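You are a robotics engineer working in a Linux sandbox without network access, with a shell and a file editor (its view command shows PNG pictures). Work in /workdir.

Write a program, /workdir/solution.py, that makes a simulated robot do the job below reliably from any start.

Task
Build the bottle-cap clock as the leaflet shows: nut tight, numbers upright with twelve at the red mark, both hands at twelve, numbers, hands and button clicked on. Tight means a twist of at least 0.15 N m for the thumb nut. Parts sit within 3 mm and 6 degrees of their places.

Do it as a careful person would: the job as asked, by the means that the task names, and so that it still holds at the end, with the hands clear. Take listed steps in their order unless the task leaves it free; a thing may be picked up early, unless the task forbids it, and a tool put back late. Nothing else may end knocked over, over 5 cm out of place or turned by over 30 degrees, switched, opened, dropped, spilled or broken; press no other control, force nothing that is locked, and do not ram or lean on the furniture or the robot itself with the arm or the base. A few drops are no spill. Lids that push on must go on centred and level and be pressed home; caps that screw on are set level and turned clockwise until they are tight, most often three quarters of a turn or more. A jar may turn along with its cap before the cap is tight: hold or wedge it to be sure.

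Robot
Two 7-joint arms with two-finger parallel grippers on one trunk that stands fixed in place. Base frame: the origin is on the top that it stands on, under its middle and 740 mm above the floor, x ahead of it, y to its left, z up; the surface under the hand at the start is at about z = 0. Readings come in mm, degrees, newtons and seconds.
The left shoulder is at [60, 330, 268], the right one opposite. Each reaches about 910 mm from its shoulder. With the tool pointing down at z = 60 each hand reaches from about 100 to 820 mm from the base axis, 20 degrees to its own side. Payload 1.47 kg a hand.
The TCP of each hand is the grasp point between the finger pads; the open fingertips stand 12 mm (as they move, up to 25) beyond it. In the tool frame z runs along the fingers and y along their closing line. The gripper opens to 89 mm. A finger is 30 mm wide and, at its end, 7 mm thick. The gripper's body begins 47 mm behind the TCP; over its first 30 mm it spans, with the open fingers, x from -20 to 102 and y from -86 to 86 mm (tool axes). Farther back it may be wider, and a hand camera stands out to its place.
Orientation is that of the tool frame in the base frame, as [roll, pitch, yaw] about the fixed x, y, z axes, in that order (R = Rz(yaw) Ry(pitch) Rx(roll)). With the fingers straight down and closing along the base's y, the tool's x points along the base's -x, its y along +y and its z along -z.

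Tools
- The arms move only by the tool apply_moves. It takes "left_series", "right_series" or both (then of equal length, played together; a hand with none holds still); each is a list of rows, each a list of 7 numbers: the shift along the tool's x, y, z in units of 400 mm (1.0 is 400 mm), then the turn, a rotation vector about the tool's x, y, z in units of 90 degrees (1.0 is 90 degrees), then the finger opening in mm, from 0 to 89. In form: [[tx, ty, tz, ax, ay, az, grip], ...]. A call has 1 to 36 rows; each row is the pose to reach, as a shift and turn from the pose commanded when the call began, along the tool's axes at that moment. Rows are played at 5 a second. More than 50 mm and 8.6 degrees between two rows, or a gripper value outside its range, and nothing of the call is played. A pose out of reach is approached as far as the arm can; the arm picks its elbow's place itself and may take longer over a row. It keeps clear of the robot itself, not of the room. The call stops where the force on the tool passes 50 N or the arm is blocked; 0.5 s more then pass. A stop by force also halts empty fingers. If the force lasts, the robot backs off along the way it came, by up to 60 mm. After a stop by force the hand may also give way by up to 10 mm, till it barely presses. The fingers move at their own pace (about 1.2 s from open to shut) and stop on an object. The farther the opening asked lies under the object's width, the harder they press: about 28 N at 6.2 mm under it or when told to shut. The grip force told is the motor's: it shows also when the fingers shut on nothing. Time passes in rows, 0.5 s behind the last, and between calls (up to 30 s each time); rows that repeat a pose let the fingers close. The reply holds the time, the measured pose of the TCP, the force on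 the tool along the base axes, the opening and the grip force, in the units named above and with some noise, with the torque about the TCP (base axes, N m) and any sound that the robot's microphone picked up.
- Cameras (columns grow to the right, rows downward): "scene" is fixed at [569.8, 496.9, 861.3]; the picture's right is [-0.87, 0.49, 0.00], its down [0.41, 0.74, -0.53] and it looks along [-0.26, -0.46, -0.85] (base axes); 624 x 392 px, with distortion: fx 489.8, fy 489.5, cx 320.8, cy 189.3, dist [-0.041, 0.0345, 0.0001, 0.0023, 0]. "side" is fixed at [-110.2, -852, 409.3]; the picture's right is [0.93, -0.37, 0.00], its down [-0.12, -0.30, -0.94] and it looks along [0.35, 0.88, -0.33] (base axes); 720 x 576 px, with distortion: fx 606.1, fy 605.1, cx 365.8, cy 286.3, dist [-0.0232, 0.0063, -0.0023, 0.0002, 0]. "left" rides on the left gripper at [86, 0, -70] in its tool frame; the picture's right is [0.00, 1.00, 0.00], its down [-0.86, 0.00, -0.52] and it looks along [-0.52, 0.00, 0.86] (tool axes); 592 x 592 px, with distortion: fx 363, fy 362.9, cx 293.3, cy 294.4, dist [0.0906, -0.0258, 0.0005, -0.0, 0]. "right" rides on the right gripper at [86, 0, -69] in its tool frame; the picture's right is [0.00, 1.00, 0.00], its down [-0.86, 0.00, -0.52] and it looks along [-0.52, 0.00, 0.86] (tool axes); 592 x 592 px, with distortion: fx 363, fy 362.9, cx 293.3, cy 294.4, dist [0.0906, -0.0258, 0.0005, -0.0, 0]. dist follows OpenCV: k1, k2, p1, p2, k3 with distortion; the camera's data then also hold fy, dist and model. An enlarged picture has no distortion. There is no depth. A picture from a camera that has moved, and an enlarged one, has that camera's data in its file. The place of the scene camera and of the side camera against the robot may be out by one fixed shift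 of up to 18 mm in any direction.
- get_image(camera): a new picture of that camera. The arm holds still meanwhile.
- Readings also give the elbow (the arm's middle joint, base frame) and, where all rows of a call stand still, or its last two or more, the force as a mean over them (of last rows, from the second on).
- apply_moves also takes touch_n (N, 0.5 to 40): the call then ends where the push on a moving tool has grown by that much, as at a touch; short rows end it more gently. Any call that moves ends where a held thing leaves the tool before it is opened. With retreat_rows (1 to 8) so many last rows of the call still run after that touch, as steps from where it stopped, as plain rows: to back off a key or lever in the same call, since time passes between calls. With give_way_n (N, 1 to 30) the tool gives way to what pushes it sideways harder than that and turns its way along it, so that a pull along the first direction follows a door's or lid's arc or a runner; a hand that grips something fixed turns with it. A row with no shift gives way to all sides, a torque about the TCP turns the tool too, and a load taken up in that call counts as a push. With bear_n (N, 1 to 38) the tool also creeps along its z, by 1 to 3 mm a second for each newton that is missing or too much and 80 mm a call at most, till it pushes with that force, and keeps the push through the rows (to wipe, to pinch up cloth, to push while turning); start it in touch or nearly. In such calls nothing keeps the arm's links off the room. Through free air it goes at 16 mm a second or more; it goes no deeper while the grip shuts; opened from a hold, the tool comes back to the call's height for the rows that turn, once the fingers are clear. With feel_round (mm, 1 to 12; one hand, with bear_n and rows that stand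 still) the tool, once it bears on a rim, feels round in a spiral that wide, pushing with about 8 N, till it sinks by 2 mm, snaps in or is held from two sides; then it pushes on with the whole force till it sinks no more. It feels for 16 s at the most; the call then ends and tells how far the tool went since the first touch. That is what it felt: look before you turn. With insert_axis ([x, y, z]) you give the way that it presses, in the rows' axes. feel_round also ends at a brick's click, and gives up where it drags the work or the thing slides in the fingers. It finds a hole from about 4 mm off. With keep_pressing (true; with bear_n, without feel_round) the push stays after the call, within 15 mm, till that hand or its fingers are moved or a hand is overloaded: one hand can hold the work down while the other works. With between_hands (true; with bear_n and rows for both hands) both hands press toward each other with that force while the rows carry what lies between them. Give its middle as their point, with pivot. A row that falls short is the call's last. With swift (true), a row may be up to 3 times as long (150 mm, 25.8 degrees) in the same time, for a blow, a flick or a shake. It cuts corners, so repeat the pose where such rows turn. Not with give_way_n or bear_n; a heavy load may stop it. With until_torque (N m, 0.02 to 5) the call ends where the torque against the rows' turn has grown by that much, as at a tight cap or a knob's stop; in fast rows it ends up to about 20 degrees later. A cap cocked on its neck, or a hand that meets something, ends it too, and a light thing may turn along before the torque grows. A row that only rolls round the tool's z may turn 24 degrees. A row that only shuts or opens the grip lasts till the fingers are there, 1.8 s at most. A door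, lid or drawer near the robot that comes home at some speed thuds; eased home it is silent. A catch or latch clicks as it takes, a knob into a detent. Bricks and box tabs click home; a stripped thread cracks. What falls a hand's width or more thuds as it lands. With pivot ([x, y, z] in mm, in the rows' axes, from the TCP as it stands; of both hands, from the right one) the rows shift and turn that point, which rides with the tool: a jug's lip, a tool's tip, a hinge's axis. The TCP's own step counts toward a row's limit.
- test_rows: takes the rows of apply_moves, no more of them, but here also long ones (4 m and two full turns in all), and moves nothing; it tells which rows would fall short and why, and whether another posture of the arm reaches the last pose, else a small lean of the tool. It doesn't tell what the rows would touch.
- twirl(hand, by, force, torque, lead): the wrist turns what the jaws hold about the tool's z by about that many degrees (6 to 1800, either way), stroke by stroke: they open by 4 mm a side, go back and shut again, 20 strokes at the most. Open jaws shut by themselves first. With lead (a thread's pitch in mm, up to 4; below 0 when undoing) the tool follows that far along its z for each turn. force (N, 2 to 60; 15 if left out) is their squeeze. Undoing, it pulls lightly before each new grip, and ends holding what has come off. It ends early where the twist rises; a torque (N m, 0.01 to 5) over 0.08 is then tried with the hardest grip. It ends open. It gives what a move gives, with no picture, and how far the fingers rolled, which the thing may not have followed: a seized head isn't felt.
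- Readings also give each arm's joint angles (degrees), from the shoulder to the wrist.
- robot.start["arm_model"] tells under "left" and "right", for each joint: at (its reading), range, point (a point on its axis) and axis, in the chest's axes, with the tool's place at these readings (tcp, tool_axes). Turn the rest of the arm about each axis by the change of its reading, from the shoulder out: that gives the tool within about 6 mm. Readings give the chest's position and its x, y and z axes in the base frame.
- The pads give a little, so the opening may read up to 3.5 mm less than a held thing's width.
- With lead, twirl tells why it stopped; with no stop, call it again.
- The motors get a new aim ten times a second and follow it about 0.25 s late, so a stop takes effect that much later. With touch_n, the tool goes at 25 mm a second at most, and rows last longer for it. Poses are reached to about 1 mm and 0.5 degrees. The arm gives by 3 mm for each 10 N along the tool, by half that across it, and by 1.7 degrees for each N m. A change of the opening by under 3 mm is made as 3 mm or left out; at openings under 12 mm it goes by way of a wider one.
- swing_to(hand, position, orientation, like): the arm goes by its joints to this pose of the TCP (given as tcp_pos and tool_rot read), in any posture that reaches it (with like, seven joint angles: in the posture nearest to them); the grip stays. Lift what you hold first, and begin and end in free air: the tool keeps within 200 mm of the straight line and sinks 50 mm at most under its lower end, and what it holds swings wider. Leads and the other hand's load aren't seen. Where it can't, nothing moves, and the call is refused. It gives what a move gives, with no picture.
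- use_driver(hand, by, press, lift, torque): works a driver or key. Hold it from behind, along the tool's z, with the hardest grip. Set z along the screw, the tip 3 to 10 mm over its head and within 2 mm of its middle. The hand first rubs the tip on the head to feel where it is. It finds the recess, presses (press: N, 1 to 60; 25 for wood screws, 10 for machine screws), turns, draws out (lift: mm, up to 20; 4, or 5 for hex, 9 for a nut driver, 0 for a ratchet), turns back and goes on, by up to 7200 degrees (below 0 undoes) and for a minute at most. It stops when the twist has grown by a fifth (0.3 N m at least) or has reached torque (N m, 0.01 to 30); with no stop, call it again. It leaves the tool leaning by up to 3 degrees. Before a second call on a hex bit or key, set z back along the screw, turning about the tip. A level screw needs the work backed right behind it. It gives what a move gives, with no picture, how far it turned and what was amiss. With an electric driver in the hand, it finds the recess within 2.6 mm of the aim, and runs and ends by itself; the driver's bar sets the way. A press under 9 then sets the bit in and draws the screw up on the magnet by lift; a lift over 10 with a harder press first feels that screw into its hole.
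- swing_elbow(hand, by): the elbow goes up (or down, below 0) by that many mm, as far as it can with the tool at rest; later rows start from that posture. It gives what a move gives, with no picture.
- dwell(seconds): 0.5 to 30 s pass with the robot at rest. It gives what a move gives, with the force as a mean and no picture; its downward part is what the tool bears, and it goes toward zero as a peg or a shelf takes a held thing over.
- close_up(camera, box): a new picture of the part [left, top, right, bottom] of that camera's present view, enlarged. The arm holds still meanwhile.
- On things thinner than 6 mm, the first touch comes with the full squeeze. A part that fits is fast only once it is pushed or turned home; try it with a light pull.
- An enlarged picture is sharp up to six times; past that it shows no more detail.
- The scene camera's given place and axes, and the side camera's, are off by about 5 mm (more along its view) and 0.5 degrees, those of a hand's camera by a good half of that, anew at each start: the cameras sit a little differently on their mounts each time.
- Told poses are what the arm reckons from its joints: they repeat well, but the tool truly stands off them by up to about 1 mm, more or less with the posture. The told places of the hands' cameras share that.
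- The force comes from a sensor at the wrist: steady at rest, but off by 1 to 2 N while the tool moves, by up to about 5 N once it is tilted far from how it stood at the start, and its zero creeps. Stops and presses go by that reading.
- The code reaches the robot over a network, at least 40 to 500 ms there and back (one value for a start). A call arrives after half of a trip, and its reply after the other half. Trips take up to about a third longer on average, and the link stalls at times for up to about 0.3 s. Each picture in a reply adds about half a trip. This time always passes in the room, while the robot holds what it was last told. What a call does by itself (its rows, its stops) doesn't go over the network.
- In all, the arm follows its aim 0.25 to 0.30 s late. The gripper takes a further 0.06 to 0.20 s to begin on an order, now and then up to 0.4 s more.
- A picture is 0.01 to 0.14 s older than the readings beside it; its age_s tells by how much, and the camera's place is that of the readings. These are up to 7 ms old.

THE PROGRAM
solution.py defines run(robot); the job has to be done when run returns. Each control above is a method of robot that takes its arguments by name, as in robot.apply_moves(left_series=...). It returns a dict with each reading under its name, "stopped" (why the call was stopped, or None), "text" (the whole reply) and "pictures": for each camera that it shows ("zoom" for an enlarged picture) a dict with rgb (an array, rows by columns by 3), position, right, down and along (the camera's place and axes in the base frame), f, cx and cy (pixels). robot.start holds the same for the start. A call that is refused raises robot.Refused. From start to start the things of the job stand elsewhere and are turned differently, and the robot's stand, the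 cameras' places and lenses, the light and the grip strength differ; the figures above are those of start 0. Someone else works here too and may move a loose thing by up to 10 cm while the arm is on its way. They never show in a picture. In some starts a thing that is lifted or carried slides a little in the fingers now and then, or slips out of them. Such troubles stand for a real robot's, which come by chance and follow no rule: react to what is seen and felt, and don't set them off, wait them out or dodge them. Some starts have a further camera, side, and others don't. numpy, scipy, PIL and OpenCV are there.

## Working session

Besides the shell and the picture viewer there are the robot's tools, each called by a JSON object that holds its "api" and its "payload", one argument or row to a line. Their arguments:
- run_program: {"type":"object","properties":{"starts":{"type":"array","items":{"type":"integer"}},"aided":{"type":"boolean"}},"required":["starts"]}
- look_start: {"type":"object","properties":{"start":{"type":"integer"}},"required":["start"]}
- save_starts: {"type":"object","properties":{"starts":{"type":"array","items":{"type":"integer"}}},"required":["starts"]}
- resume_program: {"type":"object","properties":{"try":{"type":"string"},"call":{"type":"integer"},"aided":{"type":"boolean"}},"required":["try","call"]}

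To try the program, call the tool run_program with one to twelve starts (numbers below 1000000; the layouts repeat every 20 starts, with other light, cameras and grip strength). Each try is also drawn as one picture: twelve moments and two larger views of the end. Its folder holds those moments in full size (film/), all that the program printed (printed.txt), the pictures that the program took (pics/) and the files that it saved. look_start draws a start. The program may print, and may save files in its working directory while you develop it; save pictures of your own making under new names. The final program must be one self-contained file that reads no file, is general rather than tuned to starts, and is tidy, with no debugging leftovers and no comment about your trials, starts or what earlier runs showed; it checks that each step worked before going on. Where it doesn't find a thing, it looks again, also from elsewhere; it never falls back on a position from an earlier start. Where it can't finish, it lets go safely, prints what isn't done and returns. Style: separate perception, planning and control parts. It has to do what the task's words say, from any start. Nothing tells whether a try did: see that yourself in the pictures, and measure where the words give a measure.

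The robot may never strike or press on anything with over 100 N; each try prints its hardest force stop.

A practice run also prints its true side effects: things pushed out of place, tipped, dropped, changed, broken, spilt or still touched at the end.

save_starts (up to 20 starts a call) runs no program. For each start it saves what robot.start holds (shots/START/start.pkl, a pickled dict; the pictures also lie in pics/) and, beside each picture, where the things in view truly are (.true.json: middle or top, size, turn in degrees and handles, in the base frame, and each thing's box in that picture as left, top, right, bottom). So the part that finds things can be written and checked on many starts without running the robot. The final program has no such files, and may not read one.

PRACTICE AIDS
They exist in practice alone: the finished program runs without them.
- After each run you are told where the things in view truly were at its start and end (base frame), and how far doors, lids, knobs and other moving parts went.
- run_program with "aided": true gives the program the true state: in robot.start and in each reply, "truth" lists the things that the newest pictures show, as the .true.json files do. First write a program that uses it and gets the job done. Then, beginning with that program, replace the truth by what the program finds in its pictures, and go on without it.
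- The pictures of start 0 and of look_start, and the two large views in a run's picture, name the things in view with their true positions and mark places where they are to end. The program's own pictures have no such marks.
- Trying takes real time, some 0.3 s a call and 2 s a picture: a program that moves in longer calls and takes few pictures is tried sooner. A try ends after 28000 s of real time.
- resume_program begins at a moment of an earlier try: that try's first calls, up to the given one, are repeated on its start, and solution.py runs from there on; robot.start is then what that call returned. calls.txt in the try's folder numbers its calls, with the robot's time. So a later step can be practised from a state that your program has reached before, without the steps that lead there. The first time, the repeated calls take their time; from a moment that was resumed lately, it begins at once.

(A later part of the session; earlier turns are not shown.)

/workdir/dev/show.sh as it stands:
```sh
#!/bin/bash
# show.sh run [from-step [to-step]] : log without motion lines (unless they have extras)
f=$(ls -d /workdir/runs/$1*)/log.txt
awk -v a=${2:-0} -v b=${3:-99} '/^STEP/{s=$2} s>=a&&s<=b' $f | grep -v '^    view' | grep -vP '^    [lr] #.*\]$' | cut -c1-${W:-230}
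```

```bash
cd /workdir && cat src/p0_geometry.py dev/common.py dev/multi.py; python3 dev/multi.py 3 400 runs/023_start23/o01[123].jpg runs/023_start26/o01[123].jpg runs/023_start20/o01[123].jpg
```

```text
"""Builds the bottle-cap clock in the order of its leaflet.

The file has five parts: geometry, the shapes of the kit, perception, planning
and control; the job at the end ties them together. Lengths are in mm, angles
in degrees, forces in N. A pose is a 4 x 4 matrix in the base frame. In a
part's own frame z is up, the origin lies in the middle of its underside and x
points to twelve o'clock.
"""
import functools
import heapq
import itertools
import math
import re
from dataclasses import dataclass, field

import cv2
import numpy as np
from scipy import ndimage
from scipy.optimize import linear_sum_assignment
from scipy.spatial import ConvexHull
from scipy.spatial.transform import Rotation


class Trouble(Exception):
    """A step did not work out; the message says what was seen or felt."""


class Missing(Trouble):
    """Trying again would not help."""


# ---------------------------------------------------------------------------
# Geometry
# ---------------------------------------------------------------------------

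UP = np.array([0.0, 0.0, 1.0])


def frame(position=(0, 0, 0), rotation=np.eye(3)):
    pose = np.eye(4)
    pose[:3, :3] = rotation
    pose[:3, 3] = position
    return pose


def shift(x=0.0, y=0.0, z=0.0):
    return frame((x, y, z))


def turn(x=0.0, y=0.0, z=0.0):
    """The pose that turns by the rotation vector (x, y, z)."""
    return frame(rotation=cv2.Rodrigues(np.radians([x, y, z], dtype=float))[0])


def motion(six):
    """The pose with the shift six[:3] and the rotation vector six[3:]."""
    return shift(*six[:3]) @ turn(*six[3:])


def six_of(pose):
    return np.r_[pose[:3, 3], Rotation.from_matrix(pose[:3, :3]).as_rotvec(degrees=True)]


def inverse(pose):
    return frame(-pose[:3, :3].T @ pose[:3, 3], pose[:3, :3].T)


def carry(pose, points):
    return np.asarray(points, float) @ pose[:3, :3].T + pose[:3, 3]


def place_of(pose):
    return pose[:3, 3].copy()


def yaw_of(pose):
    return math.degrees(math.atan2(pose[1, 0], pose[0, 0]))


def tilt_of(pose):
    return math.degrees(math.acos(np.clip(pose[2, 2], -1, 1)))


def level(pose):
    """The upright pose with the same place and heading."""
    return frame(place_of(pose)) @ turn(z=yaw_of(pose))


def wrap(angle, period=360.0):
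    return (angle + period / 2) % period - period / 2


def length(vector):
    return float(np.linalg.norm(vector))


def unit(vectors):
    return vectors / np.maximum(np.linalg.norm(vectors, axis=-1, keepdims=True), 1e-9)


def bearing(vector):
    return math.degrees(math.atan2(vector[1], vector[0]))


def heading(angle):
    return np.array([math.cos(math.radians(angle)), math.sin(math.radians(angle)), 0.0])


def gap_between(one, other):
    """Distance and angle between two poses."""
    six = six_of(inverse(one) @ other)
    return length(six[:3]), length(six[3:])


def axes_from(z_axis, x_hint):
    """The rotation with this z axis whose x axis is nearest to the hint."""
    z_axis = unit(np.asarray(z_axis, float))
    y_axis = np.cross(z_axis, x_hint)
    if length(y_axis) < 1e-6:
        y_axis = np.cross(z_axis, np.roll(z_axis, 1) * (1, -1, 0.5))
    y_axis = unit(y_axis)
    return np.c_[np.cross(y_axis, z_axis), y_axis, z_axis]


def pointing_down(position, yaw, lean=0.0):
    """A tool pose, fingers down, camera toward yaw; a lean lifts the camera's side."""
    return frame(position) @ turn(z=yaw) @ turn(x=180) @ turn(y=lean)


class Solid:
    """A convex body, given by its corners."""

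    def __init__(self, corners):
        self.corners = np.asarray(corners, float)
        self.hull = ConvexHull(self.corners)
        self.planes = np.unique(np.round(self.hull.equations, 5), axis=0)
        self.low, self.high = self.corners.min(axis=0), self.corners.max(axis=0)

    def moved(self, pose):
        return Solid(carry(pose, self.corners))

    def distance(self, points):
        """At most the distance of each point from the body; below 0 inside it."""
        return (points @ self.planes[:, :3].T + self.planes[:, 3]).max(axis=-1)

    def hides(self, points, eye, skin=0.05):
        """Which points are behind or inside the body, seen from the eye."""
        start = points @ self.planes[:, :3].T + self.planes[:, 3] + skin
        slope = (self.planes[:, :3] @ eye + self.planes[:, 3] + skin) - start
        crossing = -start / np.where(np.abs(slope) < 1e-9, 1e-9, slope)
        enters = np.where(slope <= -1e-9, crossing, 0).max(axis=1)
        leaves = np.where(slope > -1e-9, crossing, 1).min(axis=1)
        return np.maximum(enters, 0) < np.minimum(leaves, 1)

    def skin(self, step):
        """Points all over the surface, about step apart."""
        points = []
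        for a, b, c in self.corners[self.hull.simplices]:
            count = math.ceil(2 * max(length(b - a), length(c - a), length(c - b)) / step)
            u, v = np.array([(i, j) for i in range(count + 1) for j in range(count + 1 - i)]).T / count
            points.append(a + np.outer(u, b - a) + np.outer(v, c - a))
        points = np.vstack(points)
        points = points[np.argsort(-np.linalg.norm(points - points.mean(axis=0), axis=1))]
        return points[np.unique(np.floor(points / step), axis=0, return_index=True)[1]]

    def edge_points(self, step):
        """Rows of point, direction and the normals of the two faces that meet there."""
        normals, rows = self.hull.equations[:, :3], []
        for face, others in enumerate(self.hull.neighbors):
            for corner, other in enumerate(others):
                if other > face and normals[face] @ normals[other] < 0.99999:
                    a, b = self.corners[np.delete(self.hull.simplices[face], corner)]
                    rows += line_points(a, b, step, normals[face], normals[other])
        return rows


def line_points(a, b, step, normal, other_normal):
    count = max(1, round(length(b - a) / step))
    return [np.r_[a + (b - a) * (k + 0.5) / count, unit(b - a), normal, other_normal]
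            for k in range(count)]


def circle(radius, z=0.0, count=48, centre=(0, 0)):
    angles = np.arange(count) * 2 * math.pi / count
    return np.c_[centre[0] + radius * np.cos(angles), centre[1] + radius * np.sin(angles),
                 np.full(count, float(z))]


def box(x_range, y_range, z_range):
    return Solid(list(itertools.product(x_range, y_range, z_range)))


def turned_body(profile, count=48, centre=(0, 0)):
    """A body of revolution about z, from (radius, z) pairs."""
    return Solid(np.vstack([circle(radius, z, count, centre) for radius, z in profile]))


def prism(outline, z_range):
    return Solid([(x, y, z) for x, y in outline for z in z_range])


class Shape:
    """What a camera can see of a thing: the edges of its solids and flat marks.

    A mark is a closed outline with the normal of its face; lines are drawn
    as a thin dark stroke rather than as the border between two colours.
    """

    def __init__(self, solids, marks=(), lines=(), step=1.0):
        self.solids = list(solids)
        rows = [row for solid in solids for row in solid.edge_points(step)]
        counts = [len(rows)]
        for group in (marks, lines):
            for outline, normal in group:
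                for a, b in zip(outline, np.roll(outline, -1, axis=0)):
                    rows += line_points(a, b, step, normal, normal)
            counts.append(len(rows))
        self.points, self.directions, self.normal_a, self.normal_b = np.hsplit(np.array(rows), 4)
        index = np.arange(len(rows))
        self.sharp = (index >= counts[0]) | (np.sum(self.normal_a * self.normal_b, axis=1) < 0.8)
        self.stroke = index >= counts[1]

    def visible(self, eye):
        """Indices of the edge points in sight, and which of them are on an outline."""
        sight = unit(eye - self.points)
        facing_a = np.sum(sight * self.normal_a, axis=1)
        facing_b = np.sum(sight * self.normal_b, axis=1)
        outline = (facing_a > 0) != (facing_b > 0)
        index = np.flatnonzero(outline | (self.sharp & (np.minimum(facing_a, facing_b) > 0.15)))
        for solid in self.solids:
            index = index[~solid.hides(self.points[index], eye)]
        return index, outline[index]
import sys,glob,pickle,copy,json,os
for _f in sorted(glob.glob('/workdir/src/p*.py')): exec(compile(open(_f).read(),_f,'exec'),globals())
np.set_printoptions(precision=2,suppress=True,linewidth=170)
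def load(path,lens=None,w=88.8):
    p=pickle.load(open(path,'rb'))
    if 'dist' in p:
        K=np.array([[p['f'],0,p['cx']],[0,p['fy'],p['cy']],[0,0,1]]); K2=K.copy(); K2[1,1]=p['f']
        p['rgb']=cv2.undistort(p['rgb'],K,p['dist'],None,K2)
    return View(p,lens or Lens(),frame(p['tcp'],p['R']),finger_solids(w) if 'finger_solids' in globals() else [])
def overlay(view,items,crop=None,size=592,gain=1.2):
    im=np.clip(view.rgb[:,:,::-1]*gain,0,255).astype(np.uint8)
    x0,y0,s=0,0,592
    if crop is not None:
        c=view.project(crop[0]); s=int(crop[1]*view.scale(crop[0])); x0,y0=int(c[0]-s/2),int(c[1]-s/2)
    k=size/s
    im=cv2.warpAffine(im,np.array([[k,0,-k*x0],[0,k,-k*y0]]),(size,size),flags=cv2.INTER_LINEAR)
    for shape,pose in items:
        idx,px,_=edges_in_sight(view,shape,pose,(),False)
        for q in (px-(x0,y0))*k: cv2.circle(im,(int(q[0]*16),int(q[1]*16)),12,(255,0,255),-1,cv2.LINE_AA,4)
    return im
def tile(ims,cols,out='/workdir/tmp/s.png'):
    ims=list(ims)
    while len(ims)%cols: ims.append(np.zeros_like(ims[0]))
    cv2.imwrite(out,np.vstack([np.hstack(ims[i:i+cols]) for i in range(0,len(ims),cols)]))
def label(im,t): cv2.putText(im,t,(4,14),0,0.45,(0,255,255),1); return im
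from scipy.spatial import cKDTree
def dims_fit(build,dims,V,pose,spread,reaches=(2,1.5,1,0.7,0.5,0.4,0.3),lens=False,sig=1.0,name=''):
    keys=list(dims); dims=dict(dims); sp=np.r_[spread,[sig]*len(keys),np.array([4,4,4,.5,.5,.5])*lens]
    for r in reaches:
        S=build(**dims); G=[]
        for k in keys:
            S2=build(**{**dims,k:dims[k]+1e-3}); d,i=cKDTree(S2.points).query(S.points)
            G.append((S2.points[i]-S.points)/1e-3*(d<0.01)[:,None])
        G=np.array(G).reshape(len(keys),len(S.points),3); tree=cKDTree(S.points); M=[]
        for v in V:
            e=match_edges(v,S,pose,r); i=tree.query(e.points)[1]; P0=e.points.copy()
            def misses(t,e=e,g=G[:,i],P0=P0):
                pts=P0+np.tensordot(t[6:-6],g,1)
                px=e.view.pixels_of(carry(inverse(e.view.pose@motion(t[-6:]))@pose@motion(t[:6]),pts))
                return np.sum((px-e.targets)*e.normals,1)/e.scale
            e.misses=misses; M.append(e)
        t=adjust(M,lambda t,v:t,np.zeros(len(sp)),sp,max(r/2,1/M[0].scale))
        pose=pose@motion(t[:6])
        for k,d in zip(keys,t[6:-6]): dims[k]+=d
        if lens: V[0].lens.offset=V[0].lens.offset@motion(t[-6:])
    S=build(**dims)
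    print(name,six_of(pose),{k:round(float(v),2) for k,v in dims.items()},'agree',round(agreement(V,S,pose),2),six_of(V[0].lens.offset) if lens else '')
    return S,pose
def V(run,n,lens=None):
    path=glob.glob(f'/workdir/runs/{run}*')[0]+f'/v{n:03d}.pkl'; p=pickle.load(open(path,'rb'))
    v=load(path,lens or Lens(p['offset'],p['cast']),p['w']); v.n=n; return v
def P6(p): return None if p is None else np.r_[place_of(p),yaw_of(p),tilt_of(p)]
def state(run,i):
    import builtins; builtins.__KIT__=globals(); kit={t.name:t for t in (CRADLE,STRIP,TRAY,*LEAFLET)}
    class U(pickle.Unpickler):
        def persistent_load(s,k): return kit.get(k)
    b=Builder.__new__(Builder); b.__dict__.update(U(open(glob.glob(f'/workdir/runs/{run}*')[0]+f'/state{i:02d}.pkl','rb')).load()['b']); return b
import sys,pickle,cv2,numpy as np,glob
# multi.py cols size path1 path2 ...
cols,size=int(sys.argv[1]),int(sys.argv[2]); ims=[]
for f in sys.argv[3:]:
    im=pickle.load(open(f,'rb'))['rgb'][:,:,::-1].copy() if f.endswith('pkl') else cv2.imread(f)
    if im is None: continue
    im=cv2.resize(im,(size,size*im.shape[0]//im.shape[1]),interpolation=cv2.INTER_AREA)
    im=cv2.copyMakeBorder(im,0,max(0,size-im.shape[0]),0,0,0)[:size]
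    cv2.putText(im,f.replace('runs/','').replace('pics/','')[:-4],(5,14),0,0.45,(0,255,255),1); ims.append(im)
while len(ims)%cols: ims.append(np.zeros_like(ims[0]))
cv2.imwrite('/workdir/tmp/s.png',np.vstack([np.hstack(ims[i:i+cols]) for i in range(0,len(ims),cols)]))
```

View /workdir/tmp/s.png

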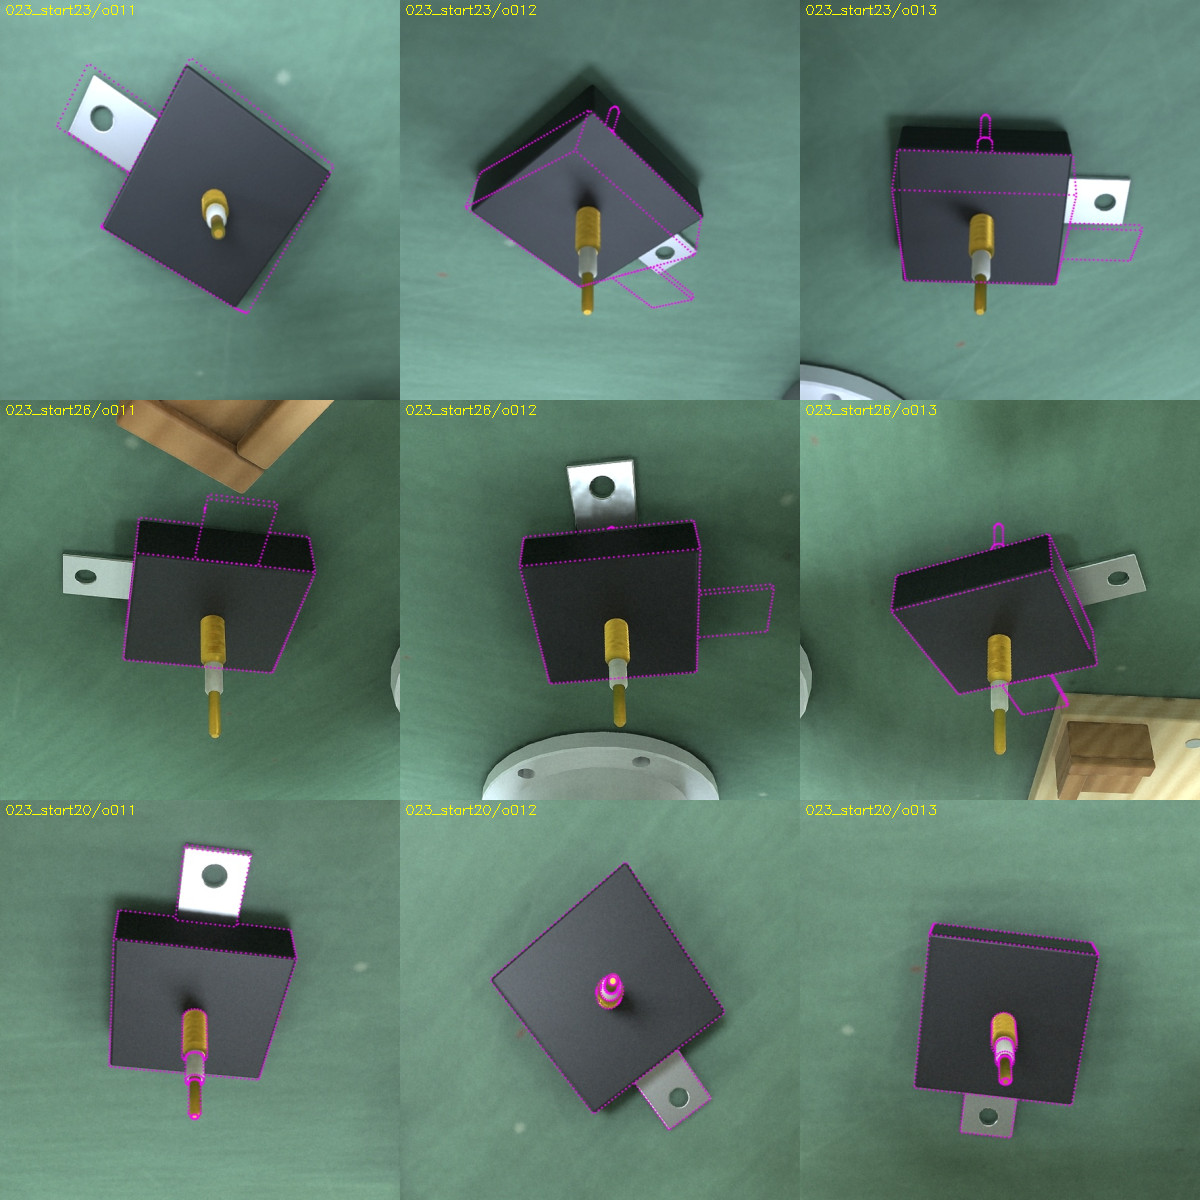

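```bash
cd /workdir; grep -v "    view" runs/023_start27/log.txt | cut -c1-300 | sed -n '/locate movement \[489/,/Setback/p' | head -12; echo; echo === 37;  grep -v "^    [lr] #\|    view\|cannot play" runs/023_start37/log.txt | cut -c1-230 | head -40; python3 dev/multi.py 3 420 runs/023_start27/v00[123].pkl runs/023_start27/v01[147].pkl
```

```text
 > locate movement [489.4, 432.5, 4.0]
    r #45 86.9 [337.8, -2.2, 260.2, 139.6, 0.1] w 88.8 F [0.1, -0.3, -0.2]
    r #46 90.1 [206.8, -580.0, 329.6, -59.6, 0.2] w 88.8 F [-0.1, 0.1, -0.1]
    r #47 91.3 [207.3, -579.9, 329.6, -59.5, 0.3] w 88.8 F [0.1, -0.2, -0.2]
    l #49 98.8 [336.6, -254.9, 326.8, -64.6, 0.1] w 88.8 F [0.0, -0.1, 0.1] left hand out of reach, approached as far as the arm can: row 32 (row 32: the arm is stretched; short by 15.0 mm and 1.0 degrees)
PRINT Setback: the left arm did not get to its goal: it fell short.
 > locate movement [489.4, 432.5, 4.0]
    r #66 133.2 [336.9, -1.4, 260.6, 139.7, 0.1] w 88.8 F [0.3, 0.2, -0.1]
    r #67 136.3 [206.5, -580.6, 329.8, -59.7, 0.2] w 88.8 F [0.1, 0.0, -0.1]
    r #68 137.6 [207.1, -579.5, 330.0, -59.6, 0.1] w 88.8 F [0.3, -0.1, 0.0]
    l #70 145.6 [334.0, -257.7, 328.9, -65.2, 0.4] w 88.8 F [0.5, -0.2, 0.7] left hand out of reach, approached as far as the arm can: row 32 (row 32: the arm is stretched; short by 11.0 mm and 1.0 degrees)
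PRINT Setback: the left arm did not get to its goal: it fell short.

=== 37
STEP 0 get_bearings after call 0 real 0
  large cradle [345.63, 98.9, 0.0, -1.04, 0.0]
  large board [390.2, 314.78, 35.0, 7.03, 0.0]
  large tray [194.64, -131.4, 0.0, -9.98, 0.0]
  large strip [438.42, -200.39, 0.0, 83.62, 0.0]
STEP 1 movement after call 18 real 22
 > search movement
 > locate movement [82.52, 159.07, 4.0]
  lens [1.45, 0.89, 4.56, -0.27, 0.12, 0.17] [-0.07, 0.08]
  agree cradle [6, 7, 8, 9, 10] [344.69, 99.51, 0.0, -0.15, 0.18] 0.82
  blobs movement [11, 12, 13] None cpu 2.14
 > locate movement [466.01, -656.17, 4.0]
 > locate movement [137.03, 160.22, 4.0]
PRINT Setback: the right arm has no vantage of [137. 160.   4.].
 > let_go
 > search movement
 > locate movement [82.52, 159.07, 4.0]
  blobs movement [19, 20] [147.43, 156.34, 11.9, -16.76, 160.16] cpu 1.52
  plan movement NONE cpu 4.75
PRINT Setback: no grasp of the movement is clear.
 > let_go
PRINT Setback: the right arm found no clear way.
 > let_go
PRINT Setback: the right arm found no clear way.
 > let_go
PRINT Setback: the right arm found no clear way.
 > let_go
PRINT Setback: the right arm found no clear way.
PRINT Giving up: a step failed 6 times.
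 > let_go
PRINT While clearing the hands: the right arm found no clear way.
PRINT While clearing the hands: the right arm found no clear way.
PRINT Not fitted: movement, board, washer, nut, cap 12, cap 3, cap 6, cap 9, cap 1, cap 4, cap 7, cap 10, cap 2, cap 5, cap 8, cap 11, hour hand, minute hand, button.
real 138.32 calls 223 views 20
```

View /workdir/tmp/s.png

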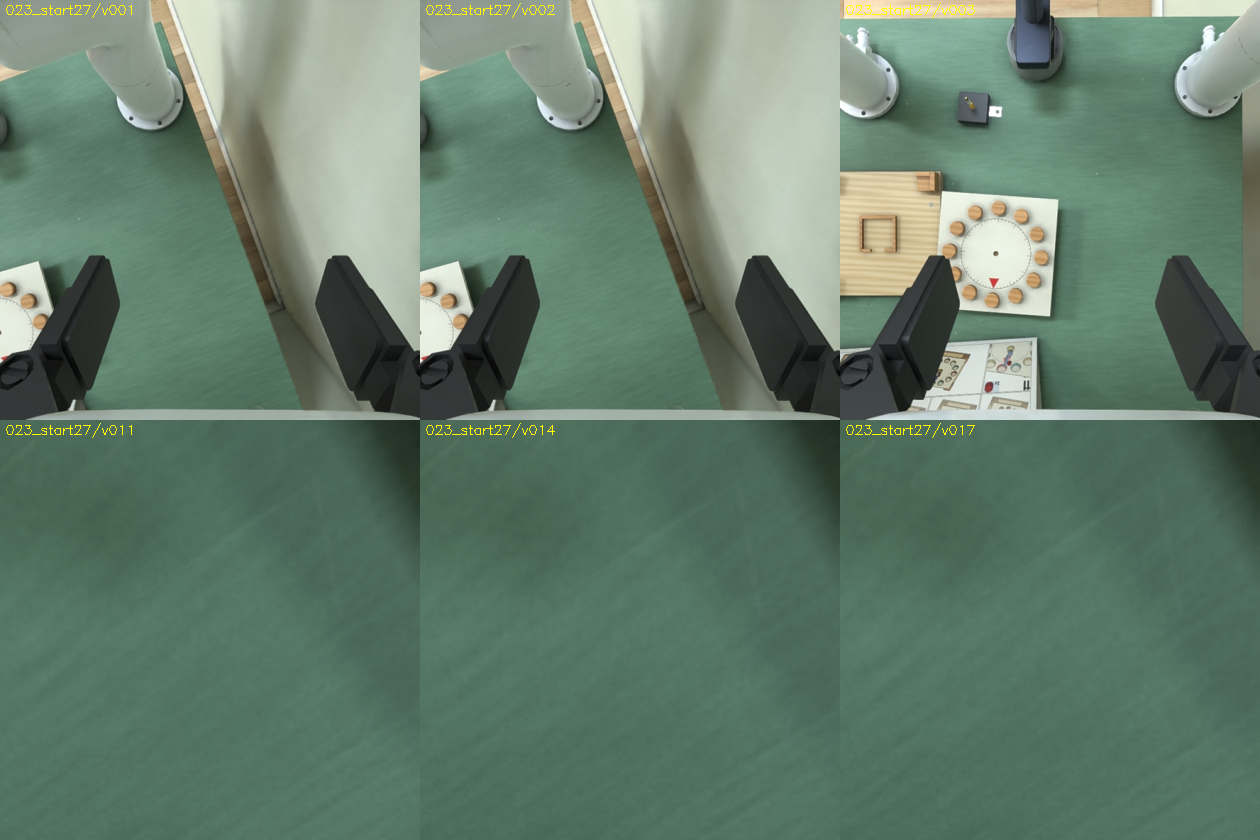

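```bash
cd /workdir && grep "^STEP\|PRINT\|^real" runs/023_start24/log.txt | cut -c1-150; W=190 dev/show.sh 023_start24 8 8 | grep -v "cannot play"
```

```text
STEP 0 get_bearings after call 0 real 0
STEP 1 movement after call 18 real 22
STEP 2 board after call 126 real 116
STEP 3 take_stock after call 160 real 157
STEP 4 washer after call 231 real 232
STEP 5 nut after call 306 real 301
STEP 6 cap 12 after call 359 real 431
STEP 7 cap 3 after call 385 real 454
STEP 8 cap 6 after call 404 real 471
PRINT Setback: the cap 6 is 0.7 mm aside, 0.5 mm high and turned by 8 degrees.
PRINT Setback: the board does not show where it was.
PRINT Setback: the right arm did not get to its goal: stopped in row 3 (right hand): the held thing left the tool; the commanded pose is now the measu
PRINT Setback: the board does not show where it was.
PRINT Setback: the right arm did not get to its goal: stopped in row 3 (right hand): the held thing left the tool; the commanded pose is now the measu
STEP 9 cap 9 after call 525 real 579
STEP 10 cap 1 after call 544 real 598
STEP 11 cap 4 after call 575 real 634
STEP 12 cap 7 after call 600 real 658
STEP 13 cap 10 after call 619 real 680
STEP 14 cap 2 after call 638 real 700
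STEP 15 cap 5 after call 668 real 727
STEP 16 cap 8 after call 692 real 752
STEP 17 cap 11 after call 711 real 772
STEP 18 hour hand after call 730 real 790
STEP 19 minute hand after call 790 real 849
PRINT Setback: the minute hand does not sit in the fingers as it was taken.
STEP 20 button after call 890 real 954
STEP 21 new after call 936 real 1011
PRINT The clock is built.
real 1019.72 calls 944 views 206
STEP 8 cap 6 after call 404 real 471
  plan cap 6 R grasp [252.5, -164.2, 45.6, 51.6, 0.0] to [262.7, 99.0, 60.2, 59.9, 0.1] part [262.67, 99.09, 37.66, -0.15, 0.13] room 8.0 hold [0.0, -0.0, 22.59] cpu 0.19
 > take cap 6
  refine cap 6 v [102] [252.8, -164.9, 23.1, -9.4, 0.0] d [0.36, -0.63, 0.1, 0.0, 0.0, -0.96] shown 1.0
 > insert cap 6
 > check_load
  refine cap 6 v [103] [262.07, 98.35, 51.09, -15.59, 1.75] d [-0.85, -1.18, 0.1, -1.87, 0.17, -15.59] shown 0.55
  agree dial [104] [345.2, 99.42, 28.37, -0.16, 0.09] 0.86
    r #419 890.5 [263.5, 101.0, 62.4, 75.3, 1.6] w 31.2 F [-0.6, -0.1, 1.4] stopped in row 5 (right hand): TOUCH
 > check_load
  refine cap 6 v [105] [263.14, 100.18, 46.2, -0.46, 1.76] d [-0.09, 0.37, 0.04, -1.68, -0.25, -0.08] shown 0.64
    r #423 895.9 [263.8, 100.0, 62.6, 75.3, 3.4] w 31.2 F [-0.8, 0.1, 0.9] stopped in row 5 (right hand): TOUCH
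 > check_load
  refine cap 6 v [106] [263.14, 99.61, 45.56, -0.33, 1.41] d [0.06, -0.4, 0.07, -1.42, -0.53, 0.1] shown 0.65
    r #427 901.4 [264.1, 99.5, 62.3, 75.3, 4.7] w 31.2 F [-0.7, 0.3, 1.4] stopped in row 6 (right hand): TOUCH
 > check_load
  refine cap 6 v [107] [263.75, 100.21, 46.62, 0.05, 1.78] d [-0.03, 0.45, 0.05, -1.43, -0.7, 0.33] shown 0.69
    r #431 906.9 [264.0, 99.0, 62.2, 75.2, 6.2] w 31.2 F [-0.5, -0.2, 1.5] stopped in row 5 (right hand): TOUCH
 > check_load
  refine cap 6 v [108] [263.32, 100.13, 45.93, 0.12, 1.4] d [0.39, -0.01, 0.07, -0.95, -0.54, 0.1] shown 0.69
    r #435 912.6 [263.8, 98.2, 61.8, 74.7, 7.4] w 31.2 F [-0.7, -0.3, 2.8] stopped in row 5 (right hand): TOUCH
 > press_home cap 6
    r #441 923.9 [263.3, 99.4, 69.3, 74.8, 0.0] w 0.0 F [-0.4, 0.2, 1.0] stopped in row 6 (right hand): TOUCH
    r #442 928.2 [262.5, 99.6, 68.2, 74.8, 0.1] w 0.0 F [0.0, 0.5, 1.1] heard: snap
 > confirm cap 6
  refine cap 6 v [109] [263.23, 100.39, 37.99, 7.49, 0.37] d [0.52, 0.69, -1.97, 0.25, -0.01, 7.78] shown 1.0
  offset cap 6 [0.74, 0.55, 0.32, 7.64]
PRINT Setback: the cap 6 is 0.7 mm aside, 0.5 mm high and turned by 8 degrees.
 > let_go
  offset cap 6 [0.74, 0.55, 0.32, 7.64]
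  plan cap 6 R grasp [263.1, 100.3, 60.6, 67.5, 0.4] to [263.1, 99.6, 60.0, 59.8, 0.1] part [263.18, 99.65, 37.45, -0.16, 0.09] room 8.0 hold [0.0, -0.0, 22.59] cpu 0.12
 > take cap 6
  refine cap 6 v [110] [263.19, 100.01, 37.91, 7.77, 0.37] d [-0.09, -0.37, -0.08, 0.0, -0.0, 0.28] shown 1.0
 > insert cap 6
 > check_load
  refine cap 6 v [111] [265.33, 101.49, 50.0, 5.45, 0.71] d [2.34, 2.2, -0.31, 0.75, 0.14, 5.88] shown 0.86
  agree dial [112] [345.25, 97.92, 29.44, -0.51, 0.1] 0.28
PRINT Setback: the board does not show where it was.
 > let_go
    r #468 962.8 [262.7, 99.3, 100.6, 59.9, 0.1] w 22.8 F [-0.5, 0.2, 0.3] stopped in row 3 (right hand): the held thing left the tool; the commanded pose is now the measured one
PRINT Setback: the right arm did not get to its goal: stopped in row 3 (right hand): the held thing left the tool; the commanded pose is now the measured one.
 > let_go
 > search cap 6 [265.4, 102.07, 77.6]
 > locate cap 6 [268.33, 108.59, 46.0]
  blobs cap 6 [114, 115, 116] [262.95, 97.82, 41.24, 5.26, 1.22] cpu 0.92
  refine cap 6 v [114, 115, 116] [263.12, 97.86, 41.2, 5.41, 0.0] d [0.17, 0.02, -0.04, 0.0, 0.0, 0.15] shown 0.96
  offset cap 6 [1.79, 3.75, 0.09, 5.57]
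  plan cap 6 R grasp [263.1, 97.9, 63.8, 80.4, 0.0] to [263.1, 99.6, 60.0, 74.8, 0.1] part [263.18, 99.65, 37.45, -0.16, 0.09] room 8.0 hold [-0.0, -0.0, 22.59] cpu 0.16
 > take cap 6
  refine cap 6 v [117] [263.42, 98.05, 41.36, 6.04, 0.0] d [0.32, 0.16, 0.17, 0.0, 0.0, 0.63] shown 1.0
 > insert cap 6
 > check_load
  refine cap 6 v [118] [264.02, 101.48, 50.31, 3.29, 1.43] d [1.08, 1.78, -0.26, 0.46, 1.33, 3.55] shown 0.98
  agree dial [119] [345.37, 99.13, 30.22, -0.21, 0.16] 0.26
PRINT Setback: the board does not show where it was.
 > let_go
    r #504 1015.3 [262.6, 100.0, 99.8, 74.8, 0.3] w 24.0 F [-0.6, 0.2, 0.1] stopped in row 3 (right hand): the held thing left the tool; the commanded pose is now the measured one
PRINT Setback: the right arm did not get to its goal: stopped in row 3 (right hand): the held thing left the tool; the commanded pose is now the measured one.
 > let_go
 > search cap 6 [263.87, 101.68, 76.3]
 > locate cap 6 [269.29, 110.82, 44.0]
  blobs cap 6 [121, 122, 123] [263.09, 99.03, 36.89, 1.38, 0.45] cpu 0.91
  refine cap 6 v [121, 122, 123] [263.07, 99.09, 36.88, 1.28, 0.0] d [-0.02, 0.06, -0.01, 0.0, 0.0, -0.09] shown 0.93
  offset cap 6 [0.57, -0.56, 0.09, 1.44]
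 > confirm cap 6
  refine cap 6 v [124] [263.03, 99.4, 37.3, 1.18, 0.19] d [-0.03, 0.31, 0.42, -0.15, -0.1, -0.1] shown 1.0
  offset cap 6 [0.29, -0.15, 0.16, 1.34]
```

```bash
cd /workdir && W=190 dev/show.sh 023_start24 1 5 | grep -v "cannot play" | head -90;  W=190 dev/show.sh 023_start24 18 20 | grep -v "cannot play"
```

```text
STEP 1 movement after call 18 real 22
 > search movement
 > locate movement [112.52, 54.16, 4.0]
  lens [2.13, -0.46, -1.17, -0.06, -0.11, -0.13] [-0.15, 0.09]
  agree cradle [6, 7, 8, 9, 10] [345.26, 99.24, 0.0, -0.15, 0.09] 0.87
 > locate movement [110.85, 153.14, 4.0]
  blobs movement [15, 16, 17] [118.46, 152.93, 0.21, -71.57, 0.23] cpu 2.51
  refine movement v [15, 16, 17] [118.48, 153.01, 0.29, -71.62, 0.0] d [-0.06, 0.05, 0.08, 0.0, 0.0, -0.05] shown 0.73
  lens [1.93, -0.33, 0.6, 0.04, -0.5, 0.67] [-0.06, 0.04]
  agree cradle [18, 19, 20, 21, 22] [344.79, 99.29, 0.0, -0.47, 0.12] 0.84
  plan movement L grasp [116.7, 158.4, 30.7, -71.6, 10.0] to [339.5, 99.3, 42.4, -0.2, 9.9] part [345.25, 99.26, 12.0, -0.15, 0.09] room 8.0 hold [10.87, -0.0, 28.95] cpu 1.49
 > take movement
  refine movement v [23] [117.9, 152.59, 0.03, -72.15, 0.0] d [0.21, -0.68, -0.26, 0.0, 0.0, -0.53] shown 0.63
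 > insert movement
 > check_load
  refine movement v [24] [343.11, 98.41, 24.14, -0.21, 1.3] d [-2.07, -1.09, -0.79, -0.51, 1.09, 0.42] shown 0.65
  agree cradle [25] [344.73, 99.39, 0.04, -0.39, 0.21] 0.9
    l #119 197.6 [341.3, 100.0, 46.8, -0.6, 8.9] w 56.0 F [-1.0, -0.3, -0.2] stopped in row 5 (left hand): TOUCH
 > check_load
  refine movement v [26] [344.94, 99.66, 21.49, -0.23, 0.23] d [0.06, 0.24, -0.01, 0.1, 0.05, 0.04] shown 0.68
    l #123 203.3 [340.7, 99.7, 45.8, -0.7, 8.9] w 56.0 F [-0.1, 0.0, -0.8] stopped in row 6 (left hand): TOUCH
 > confirm movement
  refine movement v [27] [344.32, 99.32, 11.81, -1.57, 0.63] d [-0.12, 0.27, -2.19, 0.13, -0.57, -1.35] shown 0.77
  offset movement [0.43, -0.23, 0.66, -1.18]
STEP 2 board after call 126 real 116
 > search board
  large board [401.96, 383.29, 35.0, -24.08, 0.0]
  agree dial [28, 29] [400.67, 386.17, 35.88, -24.7, 0.07] 0.73
  plan board L grasp [434.9, 460.7, 67.7, -24.7, 0.0] to [344.4, 181.4, 59.5, -0.4, 0.2] part [343.82, 99.29, 28.04, -0.39, 0.21] room 8.0 hold [-0.0, 82.0, 31.81] cpu 0.37
 > measure_shaft
  agree cradle [32] [344.91, 99.59, -0.12, -0.36, 0.26] 0.82
  agree shaft [30, 31] [345.39, 99.1, 11.4, -1.57, 0.63] 0.78
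 > take board
  agree dial [33] [400.53, 386.42, 35.65, -24.76, 0.0] 0.88
  refine board v [33] [400.53, 386.42, 35.65, -24.76, 0.0] d [-0.23, 0.17, -0.24, 0.0, 0.0, -0.05] shown 0.88
 > insert board
 > check_load
  agree dial [34] [344.81, 98.7, 77.31, -0.27, 0.08] 0.89
  refine board v [34] [344.81, 98.7, 77.31, -0.27, 0.08] d [-0.41, -0.48, -0.21, 0.35, 0.06, -0.01] shown 0.89
    l #153 263.1 [346.3, 182.3, 62.4, -0.2, 0.7] w 25.6 F [0.2, 0.0, -1.3] stopped in row 30 (left hand): TOUCH
 > check_load
  agree dial [35] [345.31, 99.0, 72.95, -0.23, 1.01] 0.88
  refine board v [35] [345.31, 99.0, 72.95, -0.23, 1.01] d [0.09, 0.01, -1.15, 0.04, -0.86, 0.04] shown 0.88
    l #157 275.2 [346.4, 181.5, 60.5, -0.3, 1.2] w 25.6 F [-0.3, 0.0, -1.4] stopped in row 30 (left hand): TOUCH
 > confirm board
  agree dial [36] [345.07, 98.92, 28.85, -0.3, 0.13] 0.89
  refine board v [36] [345.07, 98.92, 28.85, -0.3, 0.13] d [-0.18, 0.13, 0.01, 0.28, 0.01, -0.08] shown 0.89
  offset board [0.21, 0.96, 0.14, 0.05]
STEP 3 take_stock after call 160 real 157
  lens [1.66, -0.55, -0.56, -0.04, 0.09, -0.56] [-0.15, 0.09]
  agree dial [37, 38, 39, 40, 41] [346.13, 98.79, 28.0, 0.46, 0.01] 0.9
  tray [202.83, -134.59, 0.0, -3.44, 0.0] {12: [204.0, -110.0, 23.0, 17.0], 3: [259.0, -61.0, 23.0, -18.0], 6: [253.0, -164.0, 23.0, -8.0], 9: [207.0, -58.0, 23.0, -13.0], 1: [198.0, -213.0,
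 > locate washer [445.94, -182.36, 14.0]
  blobs washer [44, 45, 46] None cpu 0.54
 > locate washer [555.77, -256.87, 12.0]
 > locate hour hand [438.33, -185.87, 12.0]
  blobs hour hand [50, 51, 52] [429.96, -188.02, 3.62, 19.54, 32.47] cpu 1.2
 > locate minute hand [557.96, -256.91, 4.0]
  blobs minute hand [53, 54, 55] [553.38, -238.92, 5.8, -80.07, 47.37] cpu 1.25
 > locate button [482.03, -359.82, 4.0]
  blobs button [56, 57, 58] [480.78, -362.0, 5.97, -125.15, 90.67] cpu 0.49
STEP 4 washer after call 231 real 232
 > search washer
 > locate washer [384.37, 498.82, 4.0]
  lens [1.43, -0.0, 1.01, 0.14, -0.31, 0.33] [-0.06, 0.04]
  agree dial [59, 60, 61, 62, 63] [345.48, 98.97, 28.0, 0.07, 0.06] 0.87
 > locate washer [178.28, 804.94, 4.0]
 > locate washer [459.96, -116.39, 12.0]
  blobs washer [70, 71, 72] [456.98, -112.79, 22.22, -9.12, 179.75] cpu 0.73
  refine washer v [70, 71, 72] [456.97, -112.79, 20.63, -9.41, 0.0] d [-0.01, 0.01, 0.0, 0.0, 0.0, -0.28] shown 0.77
  plan washer L grasp [457.0, -112.8, 43.6, -54.4, 0.0] to [345.3, 99.2, 60.0, -44.9, 0.1] part [345.29, 99.16, 37.0, 0.07, 0.06] room 8.0 hold [-0.0, -0.0, 22.97] cpu 0.35
 > measure_shaft
  agree dial [75] [345.48, 99.0, 28.21, 0.07, 0.14] 0.87
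  agree shaft [73, 74] [345.75, 99.03, 11.26, -1.19, 0.67] 0.73
 > take washer
  refine washer v [76] [457.0, -112.98, 20.46, -9.44, 0.0] d [0.05, -0.18, -0.17, 0.0, 0.0, -0.04] shown 0.93
 > insert washer
 > check_load
  refine washer v [77] [344.5, 98.03, 77.41, 0.08, 0.59] d [-0.69, -0.46, 0.05, 0.54, 0.42, -0.08] shown 0.96
  agree dial [78] [345.42, 98.95, 28.18, 0.09, 0.13] 0.9
 > confirm washer
  agree dial [79] [345.49, 98.93, 28.29, 0.07, 0.12] 0.9
  offset washer [0.29, 3.52, 0.25, 0.0]
  refine washer v [80] [345.12, 98.89, 33.11, 1.62, 0.44] d [-0.13, -0.1, -0.18, 0.5, 0.23, 1.55] shown 0.93
  offset washer [0.16, -0.18, 0.55, 1.55]
STEP 5 nut after call 306 real 301
 > search nut
 > locate nut [521.62, -151.93, 12.0]
  blobs nut [81, 82, 83] [520.0, -153.33, 19.27, 3.4, 179.58] cpu 0.96
  refine nut v [81, 82, 83] [520.01, -153.31, 10.28, 4.55, 0.0] d [0.01, 0.09, 0.01, 0.0, 0.0, 1.16] shown 0.83
STEP 18 hour hand after call 730 real 790
  plan hour hand L grasp [424.8, -187.6, 32.7, 19.5, 32.5] to [366.0, -173.4, 27.2, -58.7, 0.0] part [360.0, -163.55, 0.0, -58.71, 0.0] room 8.0 hold [-11.5, -0.0, 27.23] cpu 2.67
 > take hour hand
  refine hour hand v [161] [429.1, -187.88, 3.88, 18.94, 31.88] d [-0.51, 0.37, 0.66, -0.39, 0.64, -0.45] shown 0.96
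 > check_load
  refine hour hand v [162] [360.3, -164.55, 19.91, -57.35, 0.3] d [0.86, -0.54, -0.3, -0.3, -0.2, 1.24] shown 0.96
 > set_down
 > locate hour hand [370.0, -180.0, 4.5]
  blobs hour hand [163, 164, 165] [359.89, -164.03, 0.3, -58.77, 0.31] cpu 1.35
  refine hour hand v [163, 164, 165] [359.87, -164.04, 0.26, -58.73, 0.0] d [-0.0, -0.02, -0.04, 0.0, 0.0, 0.04] shown 0.88
  plan hour hand L grasp [359.9, -164.0, 27.0, -58.7, 0.0] to [344.2, 99.9, 72.7, -0.3, 0.3] part [344.25, 99.76, 46.0, -0.26, 0.26] room 8.0 hold [0.0, -0.0, 26.73] cpu 0.11
 > measure_shaft
  agree dial [168] [344.47, 99.56, 28.25, -0.23, 0.2] 0.98
  agree shaft [166, 167] [345.73, 99.92, 11.59, -1.5, 0.72] 0.72
 > take hour hand
  refine hour hand v [169] [359.79, -163.89, 0.15, -58.74, 0.0] d [-0.17, 0.02, -0.11, 0.0, 0.0, -0.02] shown 0.97
 > insert hour hand
 > check_load
  refine hour hand v [170] [344.77, 100.29, 78.59, -0.27, 0.69] d [-0.52, -0.03, -0.16, 0.09, 0.58, 0.08] shown 0.98
  agree dial [171] [344.33, 99.68, 28.25, -0.23, 0.06] 0.94
    l #776 1481.5 [345.5, 100.2, 74.2, -0.3, 0.4] w 14.8 F [-0.2, 0.2, 0.4] stopped in row 19 (left hand): TOUCH
 > aim_hand hour hand
  refine hour hand v [172] [345.32, 99.42, 47.62, -0.0, 2.67] d [0.12, -0.21, 0.23, -1.5, 2.03, 0.29] shown 0.95
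  offset hour hand [0.74, 1.56, 2.69, 0.24]
 > press_home hour hand
    l #782 1490.4 [345.8, 100.2, 81.3, -0.3, 0.4] w 6.4 F [-0.9, 0.5, 1.3] stopped in row 6 (left hand): TOUCH
    l #783 1494.7 [345.3, 100.1, 80.2, -0.3, 0.2] w 3.6 F [1.0, 0.3, -1.9] heard: snap
 > confirm hour hand
  agree dial [173] [343.24, 99.27, 30.37, -0.35, 0.45] 0.78
  offset hour hand [1.24, -0.53, 2.31, 0.35]
  refine hour hand v [174] [344.4, 99.73, 48.01, -0.77, 1.29] d [0.28, 0.07, -0.15, -0.18, 0.83, -0.77] shown 0.88
  offset hour hand [0.29, -0.15, 0.79, -0.42]
STEP 19 minute hand after call 790 real 849
  plan minute hand R grasp [568.8, -233.1, 31.6, 167.6, 19.1] to [411.9, -301.4, 35.7, 8.6, 30.0] part [408.2, -301.98, 5.36, 128.26, 10.0] room 4.0 hold [11.89, -0.0, 28.18] cpu 5.29
 > take minute hand
  refine minute hand v [175] [553.3, -238.22, 6.41, -80.16, 47.43] d [-0.74, -0.39, 0.42, -0.06, -0.06, -0.21] shown 0.93
 > check_load
  refine minute hand v [176] [408.13, -302.54, 25.94, 123.29, 9.62] d [-0.5, 0.65, 0.5, 0.52, 0.13, -5.17] shown 0.95
 > set_down
 > locate minute hand [390.0, -280.0, 7.34]
  blobs minute hand [177, 178, 179] [404.58, -302.56, 0.08, 123.65, 0.25] cpu 1.23
  refine minute hand v [177, 178, 179] [404.56, -302.53, -0.02, 123.65, 0.0] d [0.04, 0.0, -0.1, 0.0, 0.0, -0.0] shown 0.7
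  plan minute hand R grasp [404.6, -302.5, 26.7, 123.6, 0.0] to [344.4, 99.6, 84.9, -0.4, 0.4] part [344.2, 99.66, 58.16, -0.35, 0.42] room 8.0 hold [0.0, -0.0, 26.73] cpu 0.13
 > measure_shaft
  agree dial [182] [344.04, 99.11, 29.69, 0.18, 0.89] 0.9
  agree shaft [180, 181] [345.56, 99.65, 13.8, -1.09, 0.0] 0.74
 > take minute hand
  refine minute hand v [183] [404.7, -302.55, 0.0, 123.77, 0.0] d [-0.1, -0.11, 0.02, 0.0, 0.0, 0.12] shown 0.94
 > insert minute hand
 > check_load
  refine minute hand v [184] [345.51, 99.18, 79.0, 0.2, 2.01] d [-0.2, -1.05, 0.2, -0.56, 1.03, -0.06] shown 0.47
PRINT Setback: the minute hand does not sit in the fingers as it was taken.
 > let_go
 > set_down
 > search minute hand [389.0, -279.07, 4.5]
 > locate minute hand [399.68, -287.82, 4.0]
  blobs minute hand [186, 187, 188] [404.8, -302.88, -0.02, 111.92, 0.26] cpu 1.37
  refine minute hand v [186, 187, 188] [404.79, -302.85, -0.09, 111.92, 0.0] d [0.04, 0.0, -0.07, 0.0, 0.0, -0.0] shown 0.87
  plan minute hand R grasp [404.8, -302.8, 26.6, 111.9, 0.0] to [346.2, 99.5, 84.2, 0.2, 0.8] part [345.75, 99.57, 57.47, 0.18, 0.84] room 8.0 hold [0.0, -0.0, 26.73] cpu 0.13
 > take minute hand
  refine minute hand v [189] [405.09, -302.52, -0.03, 111.94, 0.0] d [0.19, -0.4, 0.07, 0.0, 0.0, 0.02] shown 0.98
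 > insert minute hand
 > check_load
  refine minute hand v [190] [346.17, 98.8, 81.26, 0.7, 1.09] d [0.92, -0.95, 0.2, 0.15, 0.03, 0.26] shown 0.96
  agree dial [191] [344.19, 99.2, 30.22, 0.12, 0.91] 0.91
 > aim_hand minute hand
  refine minute hand v [192] [346.27, 99.36, 58.71, 0.21, 3.42] d [0.21, -0.3, 0.44, -0.09, 2.69, 0.0] shown 0.9
  offset minute hand [0.44, 0.72, 2.36, 0.08]
 > press_home minute hand
    r #883 1685.8 [345.5, 99.9, 90.5, -0.1, 0.3] w 6.0 F [-0.1, 0.5, 0.9] heard: snap
 > confirm minute hand
  agree dial [193] [345.15, 99.22, 27.94, -0.26, 0.03] 0.74
  offset minute hand [0.55, 2.97, 2.59, 0.46]
  refine minute hand v [194] [346.36, 100.01, 57.41, 0.28, 0.44] d [-0.37, 0.38, 1.67, -0.56, -1.71, 0.08] shown 0.78
  offset minute hand [0.53, 1.67, 0.93, 0.54]
STEP 20 button after call 890 real 954
  plan button R grasp [485.2, -347.1, 29.8, -105.9, 50.7] to [447.6, -382.4, 29.7, -7.7, 15.0] part [432.41, -380.32, 5.75, 172.32, 25.0] room 8.0 hold [-8.61, -0.0, 27.14] cpu 3.43
 > take button
  refine button v [195] [480.75, -361.87, 6.82, 138.77, 89.89] d [-0.85, 0.07, 0.1, 0.23, -0.79, 0.01] shown 0.99
 > check_load
  refine button v [196] [432.62, -381.32, 26.64, 172.56, 25.32] d [-0.95, 1.28, 0.7, -0.01, 0.13, 0.35] shown 1.0
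 > set_down
 > locate button [430.0, -380.0, 10.96]
  blobs button [197, 198, 199] [433.22, -379.48, -0.19, 130.59, 0.4] cpu 0.46
  refine button v [197, 198, 199] [433.24, -379.42, -0.2, 130.53, 0.0] d [0.03, -0.05, -0.01, 0.0, 0.0, -0.06] shown 0.84
  plan button R grasp [433.2, -379.4, 27.5, -4.5, 0.0] to [347.1, 99.5, 93.6, 44.7, 0.0] part [346.83, 99.61, 65.93, 179.74, 0.0] room 8.0 hold [-0.0, -0.0, 27.69] cpu 0.15
 > take button
  refine button v [200] [433.18, -379.72, 0.1, 131.55, 0.0] d [-0.18, 0.24, 0.31, 0.0, 0.0, 1.02] shown 1.0
 > insert button
 > check_load
  refine button v [201] [346.5, 99.09, 78.72, -179.12, 0.86] d [-0.2, 0.73, 0.32, 0.01, -0.08, 1.13] shown 0.97
  agree dial [202] [345.26, 99.21, 28.22, 0.39, 0.0] 0.81
    r #929 1771.3 [346.2, 100.7, 95.0, 44.2, 0.5] w 12.8 F [-0.5, -0.1, 0.9] stopped in row 5 (right hand): TOUCH
    r #930 1774.4 [346.1, 100.3, 93.9, 44.2, 0.4] w 12.8 F [-0.3, 0.3, 0.8] heard: snap
 > confirm button
  agree dial [203] [345.07, 99.09, 27.83, 0.26, 0.0] 0.97
  offset button [0.29, 0.53, 0.0, 0.11]
  refine button v [204] [346.13, 99.74, 66.29, 1.18, 0.0] d [-0.22, 0.29, 0.4, -0.14, -0.09, 0.81] shown 1.0
  offset button [0.36, 0.4, 0.0, 0.91]
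```

```bash
cd /workdir && python3 dev/multi.py 3 420 runs/023_start24/o103.jpg runs/023_start24/o108.jpg runs/023_start24/o111.jpg runs/023_start24/o184.jpg runs/023_start24/o176.jpg runs/023_start24/o024.jpg
```

```text
(no output)
```

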